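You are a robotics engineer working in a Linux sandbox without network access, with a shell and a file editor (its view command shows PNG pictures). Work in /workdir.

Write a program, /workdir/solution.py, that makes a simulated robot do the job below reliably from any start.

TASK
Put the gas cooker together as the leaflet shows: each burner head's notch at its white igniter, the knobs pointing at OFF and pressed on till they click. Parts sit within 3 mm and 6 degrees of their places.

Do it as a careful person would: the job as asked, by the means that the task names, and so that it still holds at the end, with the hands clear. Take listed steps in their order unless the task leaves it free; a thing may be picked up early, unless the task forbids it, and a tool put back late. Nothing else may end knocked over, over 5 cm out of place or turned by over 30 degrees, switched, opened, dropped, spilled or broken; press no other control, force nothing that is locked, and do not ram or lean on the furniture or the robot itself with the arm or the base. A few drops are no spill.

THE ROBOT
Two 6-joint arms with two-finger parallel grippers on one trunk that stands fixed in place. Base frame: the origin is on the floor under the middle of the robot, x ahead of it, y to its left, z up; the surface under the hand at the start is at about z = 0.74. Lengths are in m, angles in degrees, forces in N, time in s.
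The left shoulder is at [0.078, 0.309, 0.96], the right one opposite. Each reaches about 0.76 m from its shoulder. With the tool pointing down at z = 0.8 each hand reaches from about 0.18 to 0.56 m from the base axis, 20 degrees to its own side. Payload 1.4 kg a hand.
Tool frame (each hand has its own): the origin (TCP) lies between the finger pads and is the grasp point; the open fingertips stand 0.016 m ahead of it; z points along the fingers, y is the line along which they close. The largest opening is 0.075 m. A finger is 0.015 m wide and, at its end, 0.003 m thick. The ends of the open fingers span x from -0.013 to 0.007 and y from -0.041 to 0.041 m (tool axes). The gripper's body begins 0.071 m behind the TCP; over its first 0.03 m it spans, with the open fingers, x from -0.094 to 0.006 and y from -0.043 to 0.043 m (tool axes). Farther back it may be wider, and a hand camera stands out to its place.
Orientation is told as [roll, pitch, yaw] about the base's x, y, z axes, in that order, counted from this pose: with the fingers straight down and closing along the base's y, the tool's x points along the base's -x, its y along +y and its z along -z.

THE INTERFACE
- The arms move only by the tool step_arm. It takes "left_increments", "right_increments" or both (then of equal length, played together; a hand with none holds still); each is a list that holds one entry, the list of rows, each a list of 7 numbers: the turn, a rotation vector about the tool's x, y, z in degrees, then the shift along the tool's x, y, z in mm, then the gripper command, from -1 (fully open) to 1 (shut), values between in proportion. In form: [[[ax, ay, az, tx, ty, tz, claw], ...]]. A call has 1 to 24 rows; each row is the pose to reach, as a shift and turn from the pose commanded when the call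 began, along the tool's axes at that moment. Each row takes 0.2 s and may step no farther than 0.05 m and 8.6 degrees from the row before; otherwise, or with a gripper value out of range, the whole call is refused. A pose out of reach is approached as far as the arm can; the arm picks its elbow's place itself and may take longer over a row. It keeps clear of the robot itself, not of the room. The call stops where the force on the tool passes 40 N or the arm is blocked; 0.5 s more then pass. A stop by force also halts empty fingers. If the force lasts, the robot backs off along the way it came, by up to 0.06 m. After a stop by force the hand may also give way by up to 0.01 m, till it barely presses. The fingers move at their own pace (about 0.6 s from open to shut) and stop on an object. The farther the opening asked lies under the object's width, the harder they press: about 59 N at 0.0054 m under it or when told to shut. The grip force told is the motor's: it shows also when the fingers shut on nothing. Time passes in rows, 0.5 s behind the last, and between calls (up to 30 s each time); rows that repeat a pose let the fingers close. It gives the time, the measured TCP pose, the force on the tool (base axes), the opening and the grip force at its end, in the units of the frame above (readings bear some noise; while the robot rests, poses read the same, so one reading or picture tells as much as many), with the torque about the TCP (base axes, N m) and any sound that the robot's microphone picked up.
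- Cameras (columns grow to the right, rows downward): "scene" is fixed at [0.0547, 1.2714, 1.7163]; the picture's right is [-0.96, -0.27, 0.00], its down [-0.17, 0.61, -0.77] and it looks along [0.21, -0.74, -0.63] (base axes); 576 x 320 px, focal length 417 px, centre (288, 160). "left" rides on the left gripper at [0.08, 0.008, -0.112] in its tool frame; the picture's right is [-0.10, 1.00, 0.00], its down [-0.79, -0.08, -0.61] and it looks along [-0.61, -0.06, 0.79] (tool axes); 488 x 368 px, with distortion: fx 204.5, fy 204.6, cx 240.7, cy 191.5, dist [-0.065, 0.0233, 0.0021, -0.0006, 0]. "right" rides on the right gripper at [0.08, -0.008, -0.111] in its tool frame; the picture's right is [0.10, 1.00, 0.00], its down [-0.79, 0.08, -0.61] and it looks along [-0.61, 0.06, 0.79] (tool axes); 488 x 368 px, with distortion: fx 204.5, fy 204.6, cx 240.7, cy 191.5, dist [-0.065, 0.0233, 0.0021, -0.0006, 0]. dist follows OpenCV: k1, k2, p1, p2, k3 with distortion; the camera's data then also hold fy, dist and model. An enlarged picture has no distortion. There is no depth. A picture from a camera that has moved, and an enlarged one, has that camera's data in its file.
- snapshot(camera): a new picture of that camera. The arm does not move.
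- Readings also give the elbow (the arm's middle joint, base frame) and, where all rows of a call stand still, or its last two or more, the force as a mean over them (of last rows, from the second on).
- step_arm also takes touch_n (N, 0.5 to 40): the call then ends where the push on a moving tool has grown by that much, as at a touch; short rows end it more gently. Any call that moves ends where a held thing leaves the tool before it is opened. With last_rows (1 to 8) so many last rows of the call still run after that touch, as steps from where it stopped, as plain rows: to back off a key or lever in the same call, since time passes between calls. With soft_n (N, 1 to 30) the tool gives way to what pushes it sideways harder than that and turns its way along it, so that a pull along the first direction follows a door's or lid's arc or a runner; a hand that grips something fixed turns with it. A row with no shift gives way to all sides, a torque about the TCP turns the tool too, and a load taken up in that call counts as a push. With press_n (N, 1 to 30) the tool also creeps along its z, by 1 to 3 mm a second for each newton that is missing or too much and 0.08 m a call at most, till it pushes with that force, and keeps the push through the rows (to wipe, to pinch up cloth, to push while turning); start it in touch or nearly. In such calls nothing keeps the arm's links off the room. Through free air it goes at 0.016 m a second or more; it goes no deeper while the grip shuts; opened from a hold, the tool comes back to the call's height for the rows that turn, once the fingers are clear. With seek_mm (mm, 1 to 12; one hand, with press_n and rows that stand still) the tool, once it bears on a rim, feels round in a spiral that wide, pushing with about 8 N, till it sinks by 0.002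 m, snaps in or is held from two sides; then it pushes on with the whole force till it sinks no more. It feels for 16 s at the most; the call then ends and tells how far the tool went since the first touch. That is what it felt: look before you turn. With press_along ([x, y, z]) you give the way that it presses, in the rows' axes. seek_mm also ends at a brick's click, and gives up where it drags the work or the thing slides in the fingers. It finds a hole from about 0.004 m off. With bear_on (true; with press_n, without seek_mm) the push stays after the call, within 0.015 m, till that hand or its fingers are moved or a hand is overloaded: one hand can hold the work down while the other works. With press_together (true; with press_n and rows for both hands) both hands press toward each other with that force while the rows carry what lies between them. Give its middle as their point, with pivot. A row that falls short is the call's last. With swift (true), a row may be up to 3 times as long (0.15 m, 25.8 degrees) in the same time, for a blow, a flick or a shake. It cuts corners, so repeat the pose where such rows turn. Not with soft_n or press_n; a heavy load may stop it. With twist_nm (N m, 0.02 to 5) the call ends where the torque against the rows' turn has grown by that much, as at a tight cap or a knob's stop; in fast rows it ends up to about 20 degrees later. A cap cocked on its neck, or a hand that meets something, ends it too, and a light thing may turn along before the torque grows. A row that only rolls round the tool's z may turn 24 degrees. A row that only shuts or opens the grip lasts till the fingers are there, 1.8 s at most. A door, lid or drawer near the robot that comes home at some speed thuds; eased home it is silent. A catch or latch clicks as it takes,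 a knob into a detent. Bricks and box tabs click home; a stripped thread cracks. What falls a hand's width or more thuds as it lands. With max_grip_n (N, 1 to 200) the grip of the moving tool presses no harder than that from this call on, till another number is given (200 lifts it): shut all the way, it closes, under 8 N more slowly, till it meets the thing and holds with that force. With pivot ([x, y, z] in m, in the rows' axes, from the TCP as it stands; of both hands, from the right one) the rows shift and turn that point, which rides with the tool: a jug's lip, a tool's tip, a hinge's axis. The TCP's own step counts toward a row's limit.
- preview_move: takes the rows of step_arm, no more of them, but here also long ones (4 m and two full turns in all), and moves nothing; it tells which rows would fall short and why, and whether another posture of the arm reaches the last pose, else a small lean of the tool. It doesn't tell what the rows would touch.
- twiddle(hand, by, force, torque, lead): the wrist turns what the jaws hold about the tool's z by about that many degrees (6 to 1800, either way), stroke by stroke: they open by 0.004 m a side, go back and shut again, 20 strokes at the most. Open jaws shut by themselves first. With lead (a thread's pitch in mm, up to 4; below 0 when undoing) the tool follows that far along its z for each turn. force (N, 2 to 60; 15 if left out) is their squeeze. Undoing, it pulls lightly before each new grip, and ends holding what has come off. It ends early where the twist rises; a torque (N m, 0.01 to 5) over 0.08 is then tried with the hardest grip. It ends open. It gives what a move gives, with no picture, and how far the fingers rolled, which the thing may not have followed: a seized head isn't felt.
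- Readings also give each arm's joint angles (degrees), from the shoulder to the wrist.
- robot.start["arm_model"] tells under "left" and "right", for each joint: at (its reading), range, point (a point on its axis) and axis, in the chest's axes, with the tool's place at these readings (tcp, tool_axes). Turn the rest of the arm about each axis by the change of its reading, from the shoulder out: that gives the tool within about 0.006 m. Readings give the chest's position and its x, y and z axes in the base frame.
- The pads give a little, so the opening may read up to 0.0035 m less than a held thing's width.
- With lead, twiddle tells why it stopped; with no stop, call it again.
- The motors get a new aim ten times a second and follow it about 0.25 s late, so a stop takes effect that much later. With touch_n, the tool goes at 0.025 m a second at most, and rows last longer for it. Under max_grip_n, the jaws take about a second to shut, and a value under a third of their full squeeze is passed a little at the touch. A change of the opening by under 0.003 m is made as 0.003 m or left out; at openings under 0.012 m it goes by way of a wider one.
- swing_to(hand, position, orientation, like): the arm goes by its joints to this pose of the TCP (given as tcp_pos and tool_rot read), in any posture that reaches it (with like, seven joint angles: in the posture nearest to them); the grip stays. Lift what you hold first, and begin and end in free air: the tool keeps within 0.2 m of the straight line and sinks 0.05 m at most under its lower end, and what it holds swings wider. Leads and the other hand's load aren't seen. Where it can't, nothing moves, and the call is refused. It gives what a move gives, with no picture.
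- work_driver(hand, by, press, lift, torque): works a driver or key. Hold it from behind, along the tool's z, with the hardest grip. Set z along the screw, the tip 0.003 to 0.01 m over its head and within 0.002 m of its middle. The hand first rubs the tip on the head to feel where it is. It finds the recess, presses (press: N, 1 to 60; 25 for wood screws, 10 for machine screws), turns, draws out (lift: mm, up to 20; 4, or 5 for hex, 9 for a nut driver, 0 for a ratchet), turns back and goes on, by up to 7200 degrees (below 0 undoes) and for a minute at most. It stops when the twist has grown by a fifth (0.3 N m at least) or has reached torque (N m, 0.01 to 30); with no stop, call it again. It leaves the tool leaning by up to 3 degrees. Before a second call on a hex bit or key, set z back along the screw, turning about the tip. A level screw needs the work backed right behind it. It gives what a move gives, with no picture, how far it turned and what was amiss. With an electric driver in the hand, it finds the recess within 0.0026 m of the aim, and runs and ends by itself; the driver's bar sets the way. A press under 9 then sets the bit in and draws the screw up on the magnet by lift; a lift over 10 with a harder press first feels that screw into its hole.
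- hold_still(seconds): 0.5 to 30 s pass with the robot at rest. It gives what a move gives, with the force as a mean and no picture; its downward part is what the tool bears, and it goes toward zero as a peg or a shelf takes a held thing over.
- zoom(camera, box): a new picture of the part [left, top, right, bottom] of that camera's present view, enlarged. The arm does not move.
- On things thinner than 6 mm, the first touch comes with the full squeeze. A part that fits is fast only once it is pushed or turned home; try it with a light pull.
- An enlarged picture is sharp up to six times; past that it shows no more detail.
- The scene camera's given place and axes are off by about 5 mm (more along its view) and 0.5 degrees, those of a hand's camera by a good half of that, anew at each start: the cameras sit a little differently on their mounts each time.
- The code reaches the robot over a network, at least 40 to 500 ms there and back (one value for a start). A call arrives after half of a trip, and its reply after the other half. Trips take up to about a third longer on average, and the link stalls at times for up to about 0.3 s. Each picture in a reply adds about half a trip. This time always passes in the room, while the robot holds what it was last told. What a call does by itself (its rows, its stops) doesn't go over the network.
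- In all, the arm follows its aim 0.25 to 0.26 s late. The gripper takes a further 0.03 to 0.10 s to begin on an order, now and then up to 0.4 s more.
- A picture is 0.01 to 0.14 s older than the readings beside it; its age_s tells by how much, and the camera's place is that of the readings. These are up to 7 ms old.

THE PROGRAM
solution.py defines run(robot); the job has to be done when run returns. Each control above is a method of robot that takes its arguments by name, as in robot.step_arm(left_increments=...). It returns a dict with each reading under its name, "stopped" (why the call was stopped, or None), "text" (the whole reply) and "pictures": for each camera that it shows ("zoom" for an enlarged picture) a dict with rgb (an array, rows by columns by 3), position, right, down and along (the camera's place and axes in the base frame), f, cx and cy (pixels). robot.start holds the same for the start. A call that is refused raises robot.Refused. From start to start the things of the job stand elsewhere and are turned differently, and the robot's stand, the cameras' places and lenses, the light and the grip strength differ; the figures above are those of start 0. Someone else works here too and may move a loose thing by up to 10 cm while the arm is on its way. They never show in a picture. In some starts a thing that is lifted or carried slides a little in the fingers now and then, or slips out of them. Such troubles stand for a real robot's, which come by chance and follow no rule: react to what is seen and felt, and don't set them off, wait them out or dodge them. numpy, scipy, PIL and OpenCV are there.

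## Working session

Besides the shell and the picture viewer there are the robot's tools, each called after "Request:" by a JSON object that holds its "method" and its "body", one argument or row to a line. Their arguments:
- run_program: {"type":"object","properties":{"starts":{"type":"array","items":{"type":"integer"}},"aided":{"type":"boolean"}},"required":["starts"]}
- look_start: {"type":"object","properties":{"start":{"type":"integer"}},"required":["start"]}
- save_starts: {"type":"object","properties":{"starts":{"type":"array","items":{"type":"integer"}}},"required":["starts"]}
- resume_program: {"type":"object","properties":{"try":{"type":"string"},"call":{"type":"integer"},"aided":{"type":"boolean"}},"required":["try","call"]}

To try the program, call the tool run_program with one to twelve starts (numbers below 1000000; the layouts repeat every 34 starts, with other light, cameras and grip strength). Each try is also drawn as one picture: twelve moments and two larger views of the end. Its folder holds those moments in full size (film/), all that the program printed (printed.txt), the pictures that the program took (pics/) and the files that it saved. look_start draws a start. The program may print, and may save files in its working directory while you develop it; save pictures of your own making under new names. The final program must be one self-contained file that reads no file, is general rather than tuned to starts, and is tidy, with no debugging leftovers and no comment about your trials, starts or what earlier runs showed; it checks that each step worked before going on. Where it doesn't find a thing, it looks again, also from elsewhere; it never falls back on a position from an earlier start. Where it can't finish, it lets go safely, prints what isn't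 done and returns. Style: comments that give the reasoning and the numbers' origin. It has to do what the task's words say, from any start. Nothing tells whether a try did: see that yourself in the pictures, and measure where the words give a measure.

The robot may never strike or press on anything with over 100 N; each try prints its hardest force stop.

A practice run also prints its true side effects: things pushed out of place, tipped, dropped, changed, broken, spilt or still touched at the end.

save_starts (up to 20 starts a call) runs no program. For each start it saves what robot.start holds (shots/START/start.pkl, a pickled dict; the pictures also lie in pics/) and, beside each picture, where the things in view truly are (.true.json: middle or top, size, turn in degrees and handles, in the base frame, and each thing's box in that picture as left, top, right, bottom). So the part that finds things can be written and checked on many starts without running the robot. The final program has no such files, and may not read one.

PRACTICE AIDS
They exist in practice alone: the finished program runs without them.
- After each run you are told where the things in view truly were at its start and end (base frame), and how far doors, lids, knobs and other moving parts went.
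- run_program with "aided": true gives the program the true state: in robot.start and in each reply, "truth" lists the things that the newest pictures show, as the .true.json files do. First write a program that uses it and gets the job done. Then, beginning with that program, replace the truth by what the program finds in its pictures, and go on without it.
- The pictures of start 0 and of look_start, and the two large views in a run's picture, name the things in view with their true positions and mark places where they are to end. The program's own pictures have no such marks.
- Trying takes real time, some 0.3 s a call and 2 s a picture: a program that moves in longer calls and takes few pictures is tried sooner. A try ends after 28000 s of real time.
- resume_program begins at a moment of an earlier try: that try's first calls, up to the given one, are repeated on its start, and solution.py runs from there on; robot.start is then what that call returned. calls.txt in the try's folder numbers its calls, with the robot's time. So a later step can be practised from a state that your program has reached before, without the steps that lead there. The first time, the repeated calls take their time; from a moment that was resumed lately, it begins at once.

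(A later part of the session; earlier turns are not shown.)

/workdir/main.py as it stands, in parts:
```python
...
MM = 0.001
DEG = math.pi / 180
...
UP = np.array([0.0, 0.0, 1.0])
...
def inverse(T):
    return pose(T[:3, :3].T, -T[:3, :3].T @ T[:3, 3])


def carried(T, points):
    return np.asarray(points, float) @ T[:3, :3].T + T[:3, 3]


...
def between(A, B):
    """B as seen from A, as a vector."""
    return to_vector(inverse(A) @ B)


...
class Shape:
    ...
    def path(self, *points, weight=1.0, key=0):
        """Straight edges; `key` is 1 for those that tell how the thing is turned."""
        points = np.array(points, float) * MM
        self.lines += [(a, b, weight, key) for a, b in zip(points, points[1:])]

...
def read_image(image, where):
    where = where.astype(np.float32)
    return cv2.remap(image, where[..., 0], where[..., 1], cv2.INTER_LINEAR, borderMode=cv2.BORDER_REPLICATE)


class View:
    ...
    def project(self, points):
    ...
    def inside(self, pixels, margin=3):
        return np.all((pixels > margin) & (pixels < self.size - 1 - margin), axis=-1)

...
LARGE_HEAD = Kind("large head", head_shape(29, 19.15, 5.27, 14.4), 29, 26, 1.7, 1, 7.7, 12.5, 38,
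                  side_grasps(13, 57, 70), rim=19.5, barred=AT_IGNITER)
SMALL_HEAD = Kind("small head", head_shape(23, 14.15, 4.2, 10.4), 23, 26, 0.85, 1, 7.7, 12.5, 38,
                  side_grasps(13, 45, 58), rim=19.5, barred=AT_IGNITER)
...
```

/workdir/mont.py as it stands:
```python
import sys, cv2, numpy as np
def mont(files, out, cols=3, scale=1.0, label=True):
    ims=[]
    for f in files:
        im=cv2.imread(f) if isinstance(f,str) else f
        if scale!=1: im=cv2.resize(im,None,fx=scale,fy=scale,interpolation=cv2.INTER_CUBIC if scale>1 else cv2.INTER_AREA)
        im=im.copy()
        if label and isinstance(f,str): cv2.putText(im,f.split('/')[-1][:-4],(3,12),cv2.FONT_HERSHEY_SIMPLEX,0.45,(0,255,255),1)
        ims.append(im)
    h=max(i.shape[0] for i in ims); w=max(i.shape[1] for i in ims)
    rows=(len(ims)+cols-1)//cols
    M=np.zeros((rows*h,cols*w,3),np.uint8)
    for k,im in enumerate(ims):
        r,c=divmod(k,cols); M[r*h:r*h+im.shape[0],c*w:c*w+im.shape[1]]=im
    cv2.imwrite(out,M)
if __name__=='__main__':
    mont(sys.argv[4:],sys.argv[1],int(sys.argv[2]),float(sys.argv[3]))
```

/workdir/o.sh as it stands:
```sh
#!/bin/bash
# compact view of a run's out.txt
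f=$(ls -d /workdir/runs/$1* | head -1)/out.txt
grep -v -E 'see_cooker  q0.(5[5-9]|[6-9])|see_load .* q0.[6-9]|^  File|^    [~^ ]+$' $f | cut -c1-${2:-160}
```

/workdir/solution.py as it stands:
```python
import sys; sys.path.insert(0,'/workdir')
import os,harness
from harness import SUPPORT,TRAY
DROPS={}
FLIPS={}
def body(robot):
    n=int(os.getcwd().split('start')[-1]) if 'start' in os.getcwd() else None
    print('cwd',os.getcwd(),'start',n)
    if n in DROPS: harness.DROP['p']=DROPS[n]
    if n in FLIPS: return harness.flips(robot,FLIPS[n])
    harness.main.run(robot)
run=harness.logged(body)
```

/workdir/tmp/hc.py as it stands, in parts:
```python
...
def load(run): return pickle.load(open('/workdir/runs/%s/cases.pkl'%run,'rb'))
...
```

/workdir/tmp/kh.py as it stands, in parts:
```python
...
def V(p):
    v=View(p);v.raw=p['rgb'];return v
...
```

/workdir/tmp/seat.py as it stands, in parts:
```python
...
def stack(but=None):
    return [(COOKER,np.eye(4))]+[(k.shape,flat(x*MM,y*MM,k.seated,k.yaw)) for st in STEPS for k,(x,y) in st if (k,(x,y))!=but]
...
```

Request:
{"method": "run_program", "body": {
  "starts": [169,170,171,172,173,174,175,176,177,178,179,180]
}}

```text
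start 169: the program ran to its end; ended at 542 s after 474 calls; force stops 0; side effects: none; picture: runs/040_start169/film.png
truly, at the start (base frame, m): gas cooker middle [0.51, 0.182, 0.786], turned -82.0 degrees; burner tray middle [0.306, 0.6, 0.747], turned -179.0 degrees; large burner head middle [0.326, -0.095, 0.753], turned 7.0 degrees; brass flame ring middle [0.272, 0.037, 0.747], turned -81.0 degrees; large burner cap middle [0.248, 0.476, 0.747], turned 164.0 degrees; pan support middle [0.567, 0.542, 0.77], turned -78.0 degrees; burner tray middle [0.338, -0.275, 0.747], turned -100.0 degrees; small burner head middle [0.437, 0.474, 0.753], turned 104.0 degrees; small burner cap middle [0.278, 0.12, 0.747], turned -98.0 degrees; pan support middle [0.52, -0.217, 0.77], turned 179.0 degrees; control knob middle [0.293, 0.244, 0.75], turned -131.0 degrees; control knob middle [0.271, 0.373, 0.75], turned -102.0 degrees
truly, at the end (base frame, m): gas cooker middle [0.51, 0.182, 0.786], turned -82.0 degrees; burner tray middle [0.529, 0.3, 0.809], turned 127.0 degrees; large burner head middle [0.529, 0.299, 0.823], turned -82.0 degrees; brass flame ring middle [0.529, 0.299, 0.837], turned -13.0 degrees; large burner cap middle [0.529, 0.299, 0.846], turned 103.0 degrees; pan support middle [0.528, 0.3, 0.832], turned -172.0 degrees; burner tray middle [0.557, 0.096, 0.809], turned 9.0 degrees; small burner head middle [0.558, 0.097, 0.823], turned -82.0 degrees; small burner cap middle [0.558, 0.097, 0.837], turned -59.0 degrees; pan support middle [0.557, 0.096, 0.832], turned -82.0 degrees; control knob middle [0.425, 0.135, 0.816], turned -84.0 degrees; control knob middle [0.413, 0.226, 0.816], turned -85.0 degrees
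Trying anew, as a move ended early: stopped in row 6 (right hand): the held thing left the tool; the commanded
The cooker is put together.
real 1138s

start 170: the program ran to its end; ended at 511 s after 444 calls; force stops 0; side effects: none; picture: runs/040_start170/film.png
truly, at the start (base frame, m): gas cooker middle [0.513, 0.129, 0.786], turned -101.0 degrees; burner tray middle [0.295, 0.553, 0.747], turned -137.0 degrees; large burner head middle [0.272, -0.114, 0.753], turned -117.0 degrees; brass flame ring middle [0.277, -0.035, 0.747], turned -90.0 degrees; large burner cap middle [0.27, 0.253, 0.747], turned -93.0 degrees; pan support middle [0.496, 0.476, 0.77], turned 101.0 degrees; burner tray middle [0.375, -0.297, 0.747], turned -141.0 degrees; small burner head middle [0.281, 0.382, 0.753], turned -9.0 degrees; small burner cap middle [0.297, 0.036, 0.747], turned -89.0 degrees; pan support middle [0.615, -0.28, 0.77], turned -69.0 degrees; control knob middle [0.249, 0.105, 0.75], turned -120.0 degrees; control knob middle [0.284, 0.175, 0.75], turned -53.0 degrees
truly, at the end (base frame, m): gas cooker middle [0.513, 0.129, 0.786], turned -101.0 degrees; burner tray middle [0.569, 0.233, 0.809], turned 143.0 degrees; large burner head middle [0.569, 0.233, 0.823], turned -101.0 degrees; brass flame ring middle [0.569, 0.233, 0.837], turned -31.0 degrees; large burner cap middle [0.569, 0.233, 0.846], turned -24.0 degrees; pan support middle [0.568, 0.232, 0.832], turned 79.0 degrees; burner tray middle [0.53, 0.032, 0.809], turned -22.0 degrees; small burner head middle [0.53, 0.033, 0.823], turned -102.0 degrees; small burner cap middle [0.529, 0.033, 0.837], turned -70.0 degrees; pan support middle [0.529, 0.032, 0.832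], turned -11.0 degrees
The cooker is put together.
real 1056s

start 171: the program ran to its end; ended at 633 s after 478 calls; force stops 0; side effects: none; picture: runs/040_start171/film.png
truly, at the start (base frame, m): gas cooker middle [0.469, 0.169, 0.786], turned -86.0 degrees; burner tray middle [0.433, 0.576, 0.747], turned -82.0 degrees; large burner head middle [0.267, -0.05, 0.753], turned -166.0 degrees; brass flame ring middle [0.277, 0.065, 0.747], turned -90.0 degrees; large burner cap middle [0.47, 0.442, 0.747], turned 85.0 degrees; pan support middle [0.647, 0.617, 0.77], turned 169.0 degrees; burner tray middle [0.349, -0.228, 0.747], turned 127.0 degrees; small burner head middle [0.271, 0.395, 0.753], turned 176.0 degrees; small burner cap middle [0.26, 0.139, 0.747], turned -87.0 degrees; pan support middle [0.549, -0.156, 0.77], turned 172.0 degrees; control knob middle [0.265, 0.202, 0.75], turned -85.0 degrees; control knob middle [0.247, 0.26, 0.75], turned 86.0 degrees
truly, at the end (base frame, m): gas cooker middle [0.469, 0.169, 0.786], turned -86.0 degrees; burner tray middle [0.496, 0.285, 0.809], turned -125.0 degrees; large burner head middle [0.497, 0.284, 0.823], turned -86.0 degrees; brass flame ring middle [0.497, 0.284, 0.837], turned -6.0 degrees; large burner cap middle [0.498, 0.284, 0.846], turned 40.0 degrees; pan support middle [0.496, 0.286, 0.832], turned 94.0 degrees; burner tray middle [0.511, 0.08, 0.809], turned -116.0 degrees; small burner head middle [0.512, 0.081, 0.823], turned -86.0 degrees; small burner cap middle [0.512, 0.08, 0.837], turned -42.0 degrees; pan support middle [0.511, 0.079, 0.832], turned -176.0 degrees; control knob middle [0.382, 0.128, 0.816], turned -88.0 degrees; control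 knob middle [0.375, 0.22, 0.816], turned -85.0 degrees
The cooker is put together.
real 1233s

start 172: the program ran to its end; ended at 766 s after 510 calls; force stops 0; side effects: none; picture: runs/040_start172/film.png
truly, at the start (base frame, m): gas cooker middle [0.559, 0.215, 0.786], turned -91.0 degrees; burner tray middle [0.386, 0.591, 0.747], turned 164.0 degrees; large burner head middle [0.31, -0.033, 0.753], turned 10.0 degrees; brass flame ring middle [0.325, 0.053, 0.747], turned 177.0 degrees; large burner cap middle [0.366, 0.431, 0.747], turned 173.0 degrees; pan support middle [0.596, 0.623, 0.77], turned 95.0 degrees; burner tray middle [0.449, -0.191, 0.747], turned -144.0 degrees; small burner head middle [0.336, 0.324, 0.753], turned 102.0 degrees; small burner cap middle [0.354, 0.132, 0.747], turned -100.0 degrees; pan support middle [0.674, -0.152, 0.77], turned 50.0 degrees; control knob middle [0.348, 0.202, 0.75], turned 95.0 degrees; control knob middle [0.374, 0.259, 0.75], turned 179.0 degrees
truly, at the end (base frame, m): gas cooker middle [0.559, 0.215, 0.786], turned -91.0 degrees; burner tray middle [0.597, 0.327, 0.809], turned 132.0 degrees; large burner head middle [0.597, 0.327, 0.823], turned -92.0 degrees; brass flame ring middle [0.597, 0.327, 0.837], turned -145.0 degrees; large burner cap middle [0.596, 0.327, 0.846], turned 152.0 degrees; pan support middle [0.596, 0.326, 0.832], turned 89.0 degrees; burner tray middle [0.592, 0.122, 0.809], turned -124.0 degrees; small burner head middle [0.593, 0.123, 0.823], turned -92.0 degrees; small burner cap middle [0.593, 0.122, 0.837], turned -91.0 degrees; pan support middle [0.592, 0.121, 0.832], turned 89.0 degrees; control knob middle [0.468, 0.182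, 0.816], turned -93.0 degrees; control knob middle [0.47, 0.274, 0.816], turned -93.0 degrees
The cooker is put together.
real 1368s

start 173: the program ran to its end; ended at 735 s after 485 calls; force stops 0; side effects: none; picture: runs/040_start173/film.png
truly, at the start (base frame, m): gas cooker middle [0.594, 0.104, 0.786], turned -90.0 degrees; burner tray middle [0.412, 0.508, 0.747], turned -174.0 degrees; large burner head middle [0.56, -0.171, 0.753], turned -3.0 degrees; brass flame ring middle [0.416, -0.051, 0.747], turned 7.0 degrees; large burner cap middle [0.388, 0.242, 0.747], turned -85.0 degrees; pan support middle [0.623, 0.478, 0.77], turned 46.0 degrees; burner tray middle [0.395, -0.37, 0.747], turned -4.0 degrees; small burner head middle [0.366, 0.366, 0.753], turned -74.0 degrees; small burner cap middle [0.409, 0.033, 0.747], turned -91.0 degrees; pan support middle [0.575, -0.391, 0.77], turned -13.0 degrees; control knob middle [0.411, 0.099, 0.75], turned -115.0 degrees; control knob middle [0.404, 0.173, 0.75], turned 92.0 degrees
truly, at the end (base frame, m): gas cooker middle [0.594, 0.104, 0.786], turned -90.0 degrees; burner tray middle [0.629, 0.218, 0.809], turned 140.0 degrees; large burner head middle [0.629, 0.217, 0.823], turned -90.0 degrees; brass flame ring middle [0.629, 0.218, 0.837], turned 27.0 degrees; large burner cap middle [0.628, 0.218, 0.846], turned -84.0 degrees; pan support middle [0.628, 0.218, 0.832], turned 0.0 degrees; burner tray middle [0.63, 0.013, 0.809], turned 117.0 degrees; small burner head middle [0.631, 0.013, 0.823], turned -91.0 degrees; small burner cap middle [0.631, 0.013, 0.837], turned -81.0 degrees; pan support middle [0.63, 0.012, 0.832], turned 91.0 degrees; control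 knob middle [0.504, 0.069, 0.816], turned -89.0 degrees
The cooker is put together.
real 1317s

start 174: the program ran to its end; ended at 473 s after 436 calls; force stops 0; side effects: none; picture: runs/040_start174/film.png
truly, at the start (base frame, m): gas cooker middle [0.454, 0.295, 0.786], turned -102.0 degrees; burner tray middle [0.242, 0.664, 0.747], turned 87.0 degrees; large burner head middle [0.273, -0.035, 0.753], turned 135.0 degrees; brass flame ring middle [0.221, 0.066, 0.747], turned -65.0 degrees; large burner cap middle [0.221, 0.402, 0.747], turned 8.0 degrees; pan support middle [0.52, 0.687, 0.77], turned -43.0 degrees; burner tray middle [0.31, -0.244, 0.747], turned 94.0 degrees; small burner head middle [0.24, 0.541, 0.753], turned -40.0 degrees; small burner cap middle [0.228, 0.176, 0.747], turned -91.0 degrees; pan support middle [0.548, -0.061, 0.77], turned 173.0 degrees; control knob middle [0.239, 0.251, 0.75], turned -90.0 degrees; control knob middle [0.229, 0.324, 0.75], turned -70.0 degrees
truly, at the end (base frame, m): gas cooker middle [0.454, 0.295, 0.786], turned -102.0 degrees; burner tray middle [0.512, 0.397, 0.809], turned 37.0 degrees; large burner head middle [0.512, 0.397, 0.823], turned -102.0 degrees; brass flame ring middle [0.512, 0.397, 0.837], turned -98.0 degrees; large burner cap middle [0.512, 0.398, 0.846], turned -125.0 degrees; pan support middle [0.51, 0.397, 0.832], turned -12.0 degrees; burner tray middle [0.469, 0.198, 0.809], turned -138.0 degrees; small burner head middle [0.47, 0.198, 0.823], turned -101.0 degrees; small burner cap middle [0.47, 0.198, 0.837], turned -13.0 degrees; pan support middle [0.468, 0.198, 0.832], turned 168.0 degrees; control knob middle [0.358, 0.279,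 0.816], turned -103.0 degrees; control knob middle [0.378, 0.369, 0.816], turned -103.0 degrees
The cooker is put together.
real 980s

start 175: the program ran to its end; ended at 746 s after 570 calls; force stops 0; side effects: none; picture: runs/040_start175/film.png
truly, at the start (base frame, m): gas cooker middle [0.539, 0.224, 0.786], turned 92.0 degrees; burner tray middle [0.342, 0.565, 0.747], turned 26.0 degrees; large burner head middle [0.264, -0.104, 0.753], turned 168.0 degrees; brass flame ring middle [0.373, -0.057, 0.747], turned -39.0 degrees; large burner cap middle [0.28, 0.307, 0.747], turned -82.0 degrees; pan support middle [0.56, 0.559, 0.77], turned 33.0 degrees; burner tray middle [0.396, -0.317, 0.747], turned -154.0 degrees; small burner head middle [0.273, 0.39, 0.753], turned -69.0 degrees; small burner cap middle [0.27, 0.067, 0.747], turned -47.0 degrees; pan support middle [0.584, -0.132, 0.77], turned 92.0 degrees; control knob middle [0.295, 0.155, 0.75], turned -167.0 degrees; control knob middle [0.364, 0.231, 0.75], turned 178.0 degrees
truly, at the end (base frame, m): gas cooker middle [0.539, 0.224, 0.786], turned 92.0 degrees; burner tray middle [0.499, 0.314, 0.809], turned -12.0 degrees; large burner head middle [0.507, 0.11, 0.823], turned 93.0 degrees; brass flame ring middle [0.507, 0.11, 0.837], turned -26.0 degrees; large burner cap middle [0.507, 0.11, 0.846], turned -151.0 degrees; pan support middle [0.498, 0.313, 0.832], turned 92.0 degrees; burner tray middle [0.507, 0.109, 0.809], turned -112.0 degrees; pan support middle [0.506, 0.108, 0.832], turned 92.0 degrees; control knob middle [0.631, 0.171, 0.816], turned 92.0 degrees; control knob middle [0.628, 0.263, 0.816], turned 92.0 degrees
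The cooker is put together.
real 1421s

start 176: the program ran to its end; ended at 606 s after 509 calls; force stops 0; side effects: none; picture: runs/040_start176/film.png
truly, at the start (base frame, m): gas cooker middle [0.613, 0.252, 0.786], turned -88.0 degrees; burner tray middle [0.445, 0.635, 0.747], turned 126.0 degrees; large burner head middle [0.427, -0.035, 0.753], turned 49.0 degrees; brass flame ring middle [0.411, 0.069, 0.747], turned -88.0 degrees; large burner cap middle [0.375, 0.371, 0.747], turned -68.0 degrees; pan support middle [0.657, 0.62, 0.77], turned -149.0 degrees; burner tray middle [0.466, -0.239, 0.747], turned 129.0 degrees; small burner head middle [0.379, 0.451, 0.753], turned 174.0 degrees; small burner cap middle [0.349, 0.139, 0.747], turned -87.0 degrees; pan support middle [0.707, -0.186, 0.77], turned -21.0 degrees; control knob middle [0.421, 0.168, 0.75], turned -107.0 degrees; control knob middle [0.384, 0.228, 0.75], turned -15.0 degrees
truly, at the end (base frame, m): gas cooker middle [0.613, 0.252, 0.786], turned -88.0 degrees; burner tray middle [0.644, 0.366, 0.809], turned 91.0 degrees; large burner head middle [0.645, 0.366, 0.823], turned -88.0 degrees; brass flame ring middle [0.645, 0.366, 0.837], turned -55.0 degrees; large burner cap middle [0.646, 0.366, 0.846], turned -77.0 degrees; pan support middle [0.645, 0.365, 0.832], turned -88.0 degrees; burner tray middle [0.651, 0.162, 0.809], turned -174.0 degrees; small burner head middle [0.652, 0.163, 0.823], turned -82.0 degrees; small burner cap middle [0.653, 0.162, 0.837], turned -70.0 degrees; pan support middle [0.65, 0.16, 0.832], turned 2.0 degrees; control knob middle [0.524, 0.214, 0.816], turned -88.0 degrees; control knob middle [0.521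, 0.306, 0.816], turned -89.0 degrees
The cooker is put together.
real 1321s

start 177: the program ran to its end; ended at 559 s after 471 calls; force stops 0; side effects: none; picture: runs/040_start177/film.png
truly, at the start (base frame, m): gas cooker middle [0.556, 0.175, 0.786], turned -89.0 degrees; burner tray middle [0.412, 0.684, 0.747], turned -14.0 degrees; large burner head middle [0.33, -0.058, 0.753], turned -127.0 degrees; brass flame ring middle [0.342, 0.06, 0.747], turned -104.0 degrees; large burner cap middle [0.51, 0.454, 0.747], turned 19.0 degrees; pan support middle [0.639, 0.604, 0.77], turned -79.0 degrees; burner tray middle [0.421, -0.219, 0.747], turned 63.0 degrees; small burner head middle [0.414, 0.447, 0.753], turned 116.0 degrees; small burner cap middle [0.329, 0.136, 0.747], turned -94.0 degrees; pan support middle [0.69, -0.172, 0.77], turned -170.0 degrees; control knob middle [0.365, 0.221, 0.75], turned -100.0 degrees; control knob middle [0.326, 0.312, 0.75], turned -119.0 degrees
truly, at the end (base frame, m): gas cooker middle [0.556, 0.175, 0.786], turned -89.0 degrees; burner tray middle [0.59, 0.289, 0.809], turned -55.0 degrees; large burner head middle [0.59, 0.288, 0.823], turned -89.0 degrees; brass flame ring middle [0.59, 0.289, 0.837], turned -65.0 degrees; large burner cap middle [0.59, 0.289, 0.846], turned 19.0 degrees; pan support middle [0.59, 0.289, 0.832], turned -180.0 degrees; burner tray middle [0.593, 0.084, 0.809], turned 103.0 degrees; small burner head middle [0.592, 0.085, 0.823], turned -90.0 degrees; small burner cap middle [0.592, 0.085, 0.837], turned -84.0 degrees; pan support middle [0.592, 0.083, 0.832], turned -179.0 degrees; control knob middle [0.466, 0.139, 0.816], turned -89.0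 degrees; control knob middle [0.466, 0.231, 0.816], turned -91.0 degrees
The cooker is put together.
real 1111s

start 178: the program ran to its end; ended at 941 s after 546 calls; force stops 0; side effects: none; picture: runs/040_start178/film.png
truly, at the start (base frame, m): gas cooker middle [0.444, 0.101, 0.786], turned 96.0 degrees; burner tray middle [0.357, 0.627, 0.747], turned 168.0 degrees; large burner head middle [0.186, -0.036, 0.753], turned -88.0 degrees; brass flame ring middle [0.233, 0.049, 0.747], turned 5.0 degrees; large burner cap middle [0.239, 0.467, 0.747], turned 26.0 degrees; pan support middle [0.605, 0.665, 0.77], turned 84.0 degrees; burner tray middle [0.229, -0.249, 0.747], turned 84.0 degrees; small burner head middle [0.349, 0.431, 0.753], turned -37.0 degrees; small burner cap middle [0.231, 0.134, 0.747], turned -82.0 degrees; pan support middle [0.43, -0.263, 0.77], turned -127.0 degrees; control knob middle [0.225, 0.201, 0.75], turned -75.0 degrees; control knob middle [0.231, 0.305, 0.75], turned 103.0 degrees
truly, at the end (base frame, m): gas cooker middle [0.444, 0.101, 0.786], turned 96.0 degrees; burner tray middle [0.398, 0.188, 0.809], turned 95.0 degrees; large burner head middle [0.419, -0.016, 0.823], turned 96.0 degrees; brass flame ring middle [0.419, -0.016, 0.837], turned -81.0 degrees; large burner cap middle [0.419, -0.016, 0.846], turned -87.0 degrees; pan support middle [0.397, 0.189, 0.832], turned 6.0 degrees; burner tray middle [0.42, -0.016, 0.809], turned -129.0 degrees; small burner head middle [0.399, 0.188, 0.823], turned 96.0 degrees; small burner cap middle [0.398, 0.188, 0.837], turned -95.0 degrees; pan support middle [0.419, -0.018, 0.832], turned -84.0 degrees; control knob middle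 [0.539, 0.053, 0.816], turned 96.0 degrees; control knob middle [0.53, 0.145, 0.816], turned 96.0 degrees
Trying anew, as a move ended early: stopped in row 4 (left hand): the held thing left the tool; the commanded 
Trying anew, as a move ended early: stopped in row 5 (left hand): the held thing left the tool; the commanded 
The cooker is put together.
real 1522s

start 179: the program ran to its end; ended at 511 s after 430 calls; force stops 0; side effects: none; picture: runs/040_start179/film.png
truly, at the start (base frame, m): gas cooker middle [0.493, 0.131, 0.786], turned -90.0 degrees; burner tray middle [0.338, 0.596, 0.747], turned 105.0 degrees; large burner head middle [0.309, -0.016, 0.753], turned -128.0 degrees; brass flame ring middle [0.39, -0.147, 0.747], turned -91.0 degrees; large burner cap middle [0.442, 0.437, 0.747], turned -158.0 degrees; pan support middle [0.609, 0.488, 0.77], turned 158.0 degrees; burner tray middle [0.365, -0.29, 0.747], turned 35.0 degrees; small burner head middle [0.257, 0.349, 0.753], turned 121.0 degrees; small burner cap middle [0.257, 0.075, 0.747], turned -86.0 degrees; pan support middle [0.632, -0.249, 0.77], turned -162.0 degrees; control knob middle [0.309, 0.151, 0.75], turned -140.0 degrees; control knob middle [0.282, 0.28, 0.75], turned -17.0 degrees
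truly, at the end (base frame, m): gas cooker middle [0.493, 0.131, 0.786], turned -90.0 degrees; burner tray middle [0.529, 0.244, 0.809], turned 40.0 degrees; large burner head middle [0.53, 0.244, 0.823], turned -90.0 degrees; pan support middle [0.529, 0.245, 0.832], turned 90.0 degrees; burner tray middle [0.528, 0.039, 0.809], turned 155.0 degrees; small burner head middle [0.528, 0.04, 0.823], turned -91.0 degrees; small burner cap middle [0.528, 0.041, 0.837], turned -36.0 degrees; pan support middle [0.527, 0.039, 0.832], turned -90.0 degrees; control knob middle [0.403, 0.097, 0.816], turned -90.0 degrees
The cooker is put together.
real 1000s

start 180: the program ran to its end; ended at 543 s after 481 calls; force stops 0; side effects: none; picture: runs/040_start180/film.png
truly, at the start (base frame, m): gas cooker middle [0.431, 0.091, 0.786], turned -91.0 degrees; burner tray middle [0.255, 0.505, 0.747], turned -89.0 degrees; large burner head middle [0.245, -0.079, 0.753], turned -94.0 degrees; brass flame ring middle [0.234, 0.031, 0.747], turned 165.0 degrees; large burner cap middle [0.232, 0.252, 0.747], turned -89.0 degrees; pan support middle [0.452, 0.46, 0.77], turned 160.0 degrees; burner tray middle [0.29, -0.269, 0.747], turned 172.0 degrees; small burner head middle [0.215, 0.358, 0.753], turned -66.0 degrees; small burner cap middle [0.426, -0.176, 0.747], turned 160.0 degrees; pan support middle [0.514, -0.33, 0.77], turned 48.0 degrees; control knob middle [0.197, 0.108, 0.75], turned -71.0 degrees; control knob middle [0.233, 0.173, 0.75], turned -140.0 degrees
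truly, at the end (base frame, m): gas cooker middle [0.431, 0.091, 0.786], turned -91.0 degrees; burner tray middle [0.468, 0.204, 0.809], turned 178.0 degrees; large burner head middle [0.469, 0.203, 0.823], turned -91.0 degrees; brass flame ring middle [0.468, 0.203, 0.837], turned -78.0 degrees; large burner cap middle [0.467, 0.203, 0.846], turned -100.0 degrees; pan support middle [0.469, 0.203, 0.832], turned 89.0 degrees; burner tray middle [0.465, -0.001, 0.809], turned -59.0 degrees; small burner head middle [0.465, 0.0, 0.823], turned -92.0 degrees; small burner cap middle [0.465, -0.001, 0.837], turned 180.0 degrees; pan support middle [0.464, -0.002, 0.832], turned 89.0 degrees; control knob middle [0.34, 0.057, 0.816], turned -91.0 degrees; control knob middle [0.342, 0.149, 0.816], turned -91.0 degrees
The cooker is put together.
real 1012s
```

```bash
cd /workdir; cp main.py solution.py; ./c.sh 040_start176 '^small (head|cap)|INSPECT' 1800 | sed -E 's/[0-9]+_see_(dial|cooker|load) [a-z ]*q[0-9.]+ k[0-9.]+ \[[^]]*\] //g'; grep -n "def head_shape" -A24 src/b_shapes.py
```

```text
small head left cost 3.1 lean 0 span 45 from [0.365, 0.454, 0.74] via [0.38 0.55] t=243 at [-0.5 -0.9 0.4|-0.2 0.1 0.2] held [0.1 -0.0 1.3|-0.1 -0.2 -0.3] width 44.5 release small head [0.38, 0.55, 0.741] lean 0
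small head left cost 0.8 lean 34 span 45 from [0.38, 0.55, 0.74] t=267 at [1.1 -1.3 0.2|0.5 0.0 0.2] held [0.1 1.2 1.3|0.4 0.7 0.8] width 44.5 [-1.7 -1.1 35.7|-0.1 0.6 0.2] [0.1 0.9 20.9|0.3 0.1 0.1] [1.5 3.4 13.8|0.8 -0.3 -0.0] rub [0.7 -0.2 8.9|-0.3 -0.2 -0.1] press 4 [0.2 0.6 0.4|0.4 -0.2 0.0] SEATED small head [0.1 0.9 0.0|-0.0 0.0 0.0]
small cap left cost 2.1 lean 34 span 46 from [0.339, 0.141, 0.74] t=358 at [1.6 -0.6 0.2|-0.2 0.3 -0.1] held [0.2 -0.2 1.9|-0.9 -0.1 -0.1] width 45.8 lag [ 0.32 1.03 -2.62 0.98 -0.38 0.34] q [-13.5 56.9 47. 39.7 1.1 7.8] [-0.2 0.1 29.1|0.5 0.3 -0.2] [-1.5 0.3 4.0|2.6 6.0 0.0] [-0.8 0.8 2.8|0.4 0.6 0.1] [-1.3 0.5 3.1|0.3 0.8 -0.0] [-0.8 1.0 3.9|0.5 0.5 0.0] [0.2 0.2 2.8|0.2 0.2 0.1] press 4 [0.2 0.1 1.2|-0.1 -0.5 0.1] SEATED small cap [1.7 -0.7 0.0|0.1 -0.0 0.0]
INSPECT t=586 SEATED pan support [-1.1 -0.8 0.0|-0.0 -0.1 0.1] 419_see_seated pan support q0.67 k0.70 [-1.8 -0.6 0.5|0.0 -0.1 -0.0] 420_see_seated pan support q0.68 k0.71 [-1.8 -0.6 0.5|0.1 -0.2 -0.0] SEATED pan support [-1.6 -1.1 0.0|0.0 -0.1 -0.0] SEATED small cap [0.6 0.6 0.0|-0.0 0.1 -0.0] SEATED large cap [0.1 0.5 0.0|-0.1 -0.2 -0.2] SEATED tray [-0.4 0.0 0.0|-0.0 -0.0 0.0] SEATED tray [0.5 0.3 0.0|0.0 0.0 0.0] The cooker is put together. real 1321s
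166:def head_shape(radius, mouth, notch, spigot):
167-    """The notch is at -y."""
168-    s = Shape()
169-    gap = math.asin(notch / radius)
170-    rim, back = -radius * math.cos(gap), 4.4 - radius
171-    s.arc(radius, 26, gap=gap)
172-    s.arc(radius, 13, gap=gap, weight=0.5)
173-    s.arc(mouth, 26)
174-    s.arc(mouth - 1.2, 24.8)
175-    s.arc(mouth - 1.2, 19, weight=0.5)
176-    for z in (13, 26):
177-        s.path((-notch, rim, z), (-notch, back, z), (notch, back, z), (notch, rim, z), weight=2, key=1)
178-    s.tube(radius, 13, 26, bore=mouth)
179-    s.tube(mouth, 13, 24.8, bore=mouth - 1.2, weight=0)
180-    s.tube(mouth, 13, 19, weight=0)
181-    s.spigot(spigot, 13)
182-    s.arc(radius - 0.9, 12, gap=gap, under=True)
183-    return s
184-
185-
186-def ring_shape():
187-    s = Shape()
188-    for radius, z, weight in ((29, 15, 1), (29, 6, 0.5), (13.1, 15, 1), (11.9, 13.8, 1), (11.9, 0, 0.3)):
189-        s.arc(radius, z, weight=weight)
190-    s.tube(29, 6, 15, bore=13.1)
```

```bash
cd /workdir; ./o.sh 040_start176 200 | sed -n '/^small cap left/,/SEATED small cap/p' | grep -v see_cooker | head -30; python - <<'E'
import pickle,sys
sys.path[:0]=['/workdir','/workdir/tmp']
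from main import *
L=pickle.load(open('runs/040_start176/log.pkl','rb'))
ns=[];h0=None
for l in L:
    if l['kind']=='small cap' and l['who']=='see_load':
        h=l['arms'][0]['mount']@l['place'];h0=h if h0 is None else h0;d=between(h0,h);ns.append(l['n'])
        T=l['arms'][0]['eye']@inverse(l['arms'][0]['mount'])
        print(l['n'],'q%.2f'%l['quality'],(d[:3]/MM).round(1),(d[3:]/DEG).round(1),'w%.1f'%(l['arms'][0]['width']/MM),'tool',(T[:3,3]/MM).round(1),(l['arms'][0]['q']/DEG).round(1))
import os
os.system('python mont.py tmp/m.png 4 0.75 '+' '.join('runs/040_start176/ov/%03d_see_load.png'%n for n in ns[:8]))
E
```

```text
small cap left cost 2.1 lean 34 span 46 swing 0 from [0.339, 0.141, 0.74] tilt 0  t=358
     262_see_part small cap q0.89 k0.00 [0.8 -0.0 0.2|-0.4 0.2 -0.0]
   may_go True
     263_see_part small cap q0.70 k0.00 [-0.8 0.5 -0.6|-0.5 0.3 -2.5]
   at [1.6 -0.6 0.2|-0.2 0.3 -0.1]
   held [0.2 -0.2 1.9|-0.9 -0.1 -0.1] width 45.8
    lag [ 0.32  1.03 -2.62  0.98 -0.38  0.34] q [-13.5  56.9  47.   39.7   1.1   7.8] ["left joints allow a turn about the tool's z of: [110.0, -130.0]"]
   miss [-0.2 0.1 29.1|0.5 0.3 -0.2]
   miss [-1.5 0.3 4.0|2.6 6.0 0.0]
   miss [-0.8 0.8 2.8|0.4 0.6 0.1]
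   miss [-1.3 0.5 3.1|0.3 0.8 -0.0]
   miss [-0.8 1.0 3.9|0.5 0.5 0.0]
   miss [0.2 0.2 2.8|0.2 0.2 0.1]
   press 4
   miss [0.2 0.1 1.2|-0.1 -0.5 0.1]
     288_see_seated small cap q0.84 k0.00 [1.5 -0.6 0.1|0.1 -0.0 0.0]
     289_see_seated small cap q0.85 k0.00 [1.5 -0.6 0.1|0.2 -0.0 0.1]
   SEATED small cap [1.7 -0.7 0.0|0.1 -0.0 0.0]
264 q0.84 [0. 0. 0.] [0. 0. 0.] w45.8 tool [334.7 144.5 776.1] [-30.5  14.2 147.6 -19.1   1.4   6.3]
265 q0.71 [ 0.2 -0.3 -0.3] [ 0.   0.4 -0. ] w45.8 tool [634.8 173.  875.7] [-13.5  56.9  47.   39.7   1.1   7.8]
268 q0.70 [-1.7  0.8  1.1] [ 2.6  6.2 -0.2] w45.8 tool [638.9 171.4 855.1] [-13.4  57.3  51.4  33.8   1.7   7.4]
271 q0.64 [-1.7  0.8  1.1] [ 2.6  6.2 -0.2] w45.8 tool [637.2 173.6 854.1] [-13.6  50.6  66.6  19.5   1.1   7.4]
274 q0.66 [-1.5  0.6  1. ] [ 2.6  6.2 -0.2] w45.8 tool [636.7 172.5 854.4] [-13.6  50.5  66.7  19.5   1.5   7.4]
277 q0.69 [-1.7  0.8  1.1] [ 2.7  6.2 -0.2] w45.8 tool [637.8 173.9 854.8] [-13.7  50.5  66.7  19.3   0.9   7.4]
280 q0.66 [-1.8  0.8  1.1] [ 2.6  6.2 -0.2] w45.8 tool [638.3 172.8 852.6] [-13.7  50.5  67.4  18.2   1.2   7.3]
283 q0.73 [-1.8  0.9  1.1] [ 2.4  5.8 -0.2] w45.8 tool [638.1 173.2 850.3] [-13.6  50.5  68.   17.5   1.1   7.3]
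```

View /workdir/tmp/m.png

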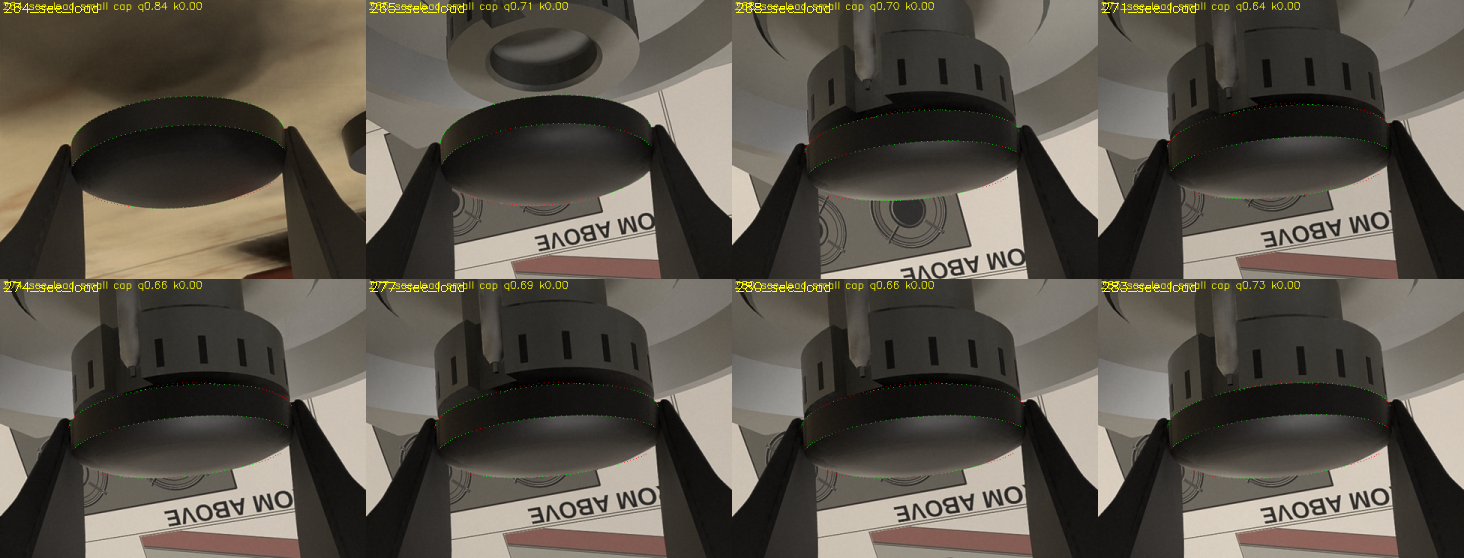

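```bash
cd /workdir; export PYTHONPATH=$PYTHONPATH:tmp; cat > tmp/unwrap.py <<'E'
from kh import *
import glob
A=np.arange(-180,180,.25)*DEG;Z=np.arange(27,11,-.125)
acc={k.name:[np.zeros((len(Z),len(A))),np.zeros((len(Z),len(A)))] for k in (LARGE_HEAD,SMALL_HEAD)};CAPS=[]
for f in sorted(glob.glob('runs/040_*/log.pkl')+glob.glob('runs/039_*/log.pkl')+glob.glob('runs/035_*/log.pkl')):
    L=pickle.load(open(f,'rb'));ck=None;last=None
    for l in L:
        if l['who']=='see_cooker': ck=l
        if l['who']=='see_seated' and l['kind'] in('small cap','large cap','flame ring') and ck['n']==l['n']-1:
            CAPS.append(dict(run=f.split('/')[1],n=l['n'],kind=l['kind'],pic=l['pics'][0],place=l['place'],cooker=ck['place'],members=ck['members'],blockers=l['blockers'],arms=l['arms']))
        if l['kind'] in acc and l['who'] in('see_seated','see_part') and l['keyed']>.6 and l['quality']>.7:
            k=LARGE_HEAD if l['kind']=='large head' else SMALL_HEAD;v=V(l['pics'][0]);T=l['place']
            a,z=np.meshgrid(A,Z);n=np.stack([np.sin(a),-np.cos(a),0*a],-1);P=n*k.radius+z[...,None]*MM*UP
            e=inverse(T)[:3,3]-P;c=(e*n).sum(-1)/np.linalg.norm(e,axis=-1);px=v.project(carried(T,P))
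            w=np.clip(c-.35,0,1)*v.inside(px);g=read_image(v.image,px).mean(-1)
            if w.sum()>0: acc[k.name][0]+=w*g/((w*g).sum()/w.sum());acc[k.name][1]+=w
pickle.dump(CAPS,open('tmp/caps.pkl','wb'));print(len(CAPS))
ims=[]
for name,(s,w) in acc.items():
    m=s/np.maximum(w,1e-6);ims.append(np.clip(m*150,0,255).astype(np.uint8))
    row=m[(Z>18)&(Z<22)].mean(0);from scipy.ndimage import median_filter,label
    dark=(row<.8*median_filter(row,61))&(w[60]>0);lab,n=label(dark)
    print(name,[(round(A[lab==i].mean()/DEG,1),(lab==i).sum()/4) for i in range(1,n+1)])
    col=m[:,dark].mean(1)/m[:,~dark&(w[60]>0)].mean(1);print(' z',Z[col<(1+col.min())/2][[0,-1]])
cv2.imwrite('tmp/m.png',np.vstack(ims))
E
python tmp/unwrap.py | sed 's/np.float64//g'
```

```text
137
large head [((-179.3), (1.75)), ((-163.9), (3.0)), ((-147.8), (3.25)), ((-132.1), (2.5)), ((-84.3), (3.25)), ((-68.2), (3.25)), ((-52.1), (3.0)), ((-36.1), (3.0)), ((-20.1), (3.0)), ((-8.1), (3.5)), ((19.9), (3.0)), ((36.1), (3.0)), ((52.1), (3.0)), ((68.1), (3.5)), ((83.9), (3.0)), ((99.9), (3.0)), ((115.9), (3.0)), ((132.1), (3.0)), ((148.0), (3.25)), ((164.1), (3.0)), ((179.3), (1.25))]
 z [24.375 18.875]
small head [((-179.0), (2.25)), ((-159.8), (3.75)), ((-140.0), (3.75)), ((-119.9), (3.5)), ((-80.4), (4.0)), ((-60.1), (4.0)), ((-40.0), (3.75)), ((-19.9), (4.0)), ((7.7), (5.25)), ((20.2), (4.25)), ((40.0), (3.75)), ((60.1), (4.0)), ((99.9), (4.0)), ((119.9), (4.0)), ((140.0), (3.75)), ((160.0), (3.75)), ((179.1), (1.5))]
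 z [24.375 18.875]
```

View /workdir/tmp/m.png

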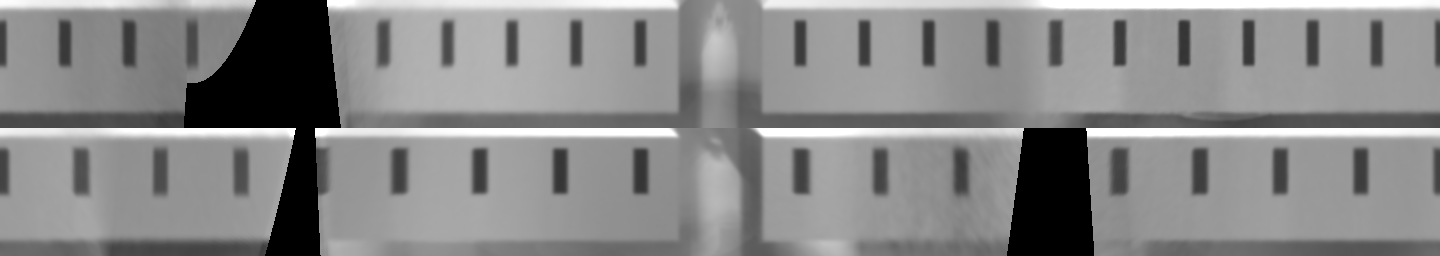

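```bash
cd /workdir && ls && wc -l src/*.py main.py && cmp main.py solution.py && echo same
```

```text
__pycache__
build.sh
c.sh
dev.py
dev_solution.py
geo.py
harness.py
kin.py
main.py
mont.py
o.sh
pics
runs
shots
solution.py
src
start0
sum.sh
tmp
vis.py
   123 src/a_base.py
   289 src/b_shapes.py
   249 src/c_vision.py
   262 src/d_arm.py
   170 src/e_kinds.py
   198 src/f_world.py
   235 src/g_plan.py
   292 src/h_eyes.py
   369 src/i_job.py
  2187 main.py
  4374 total
same
```

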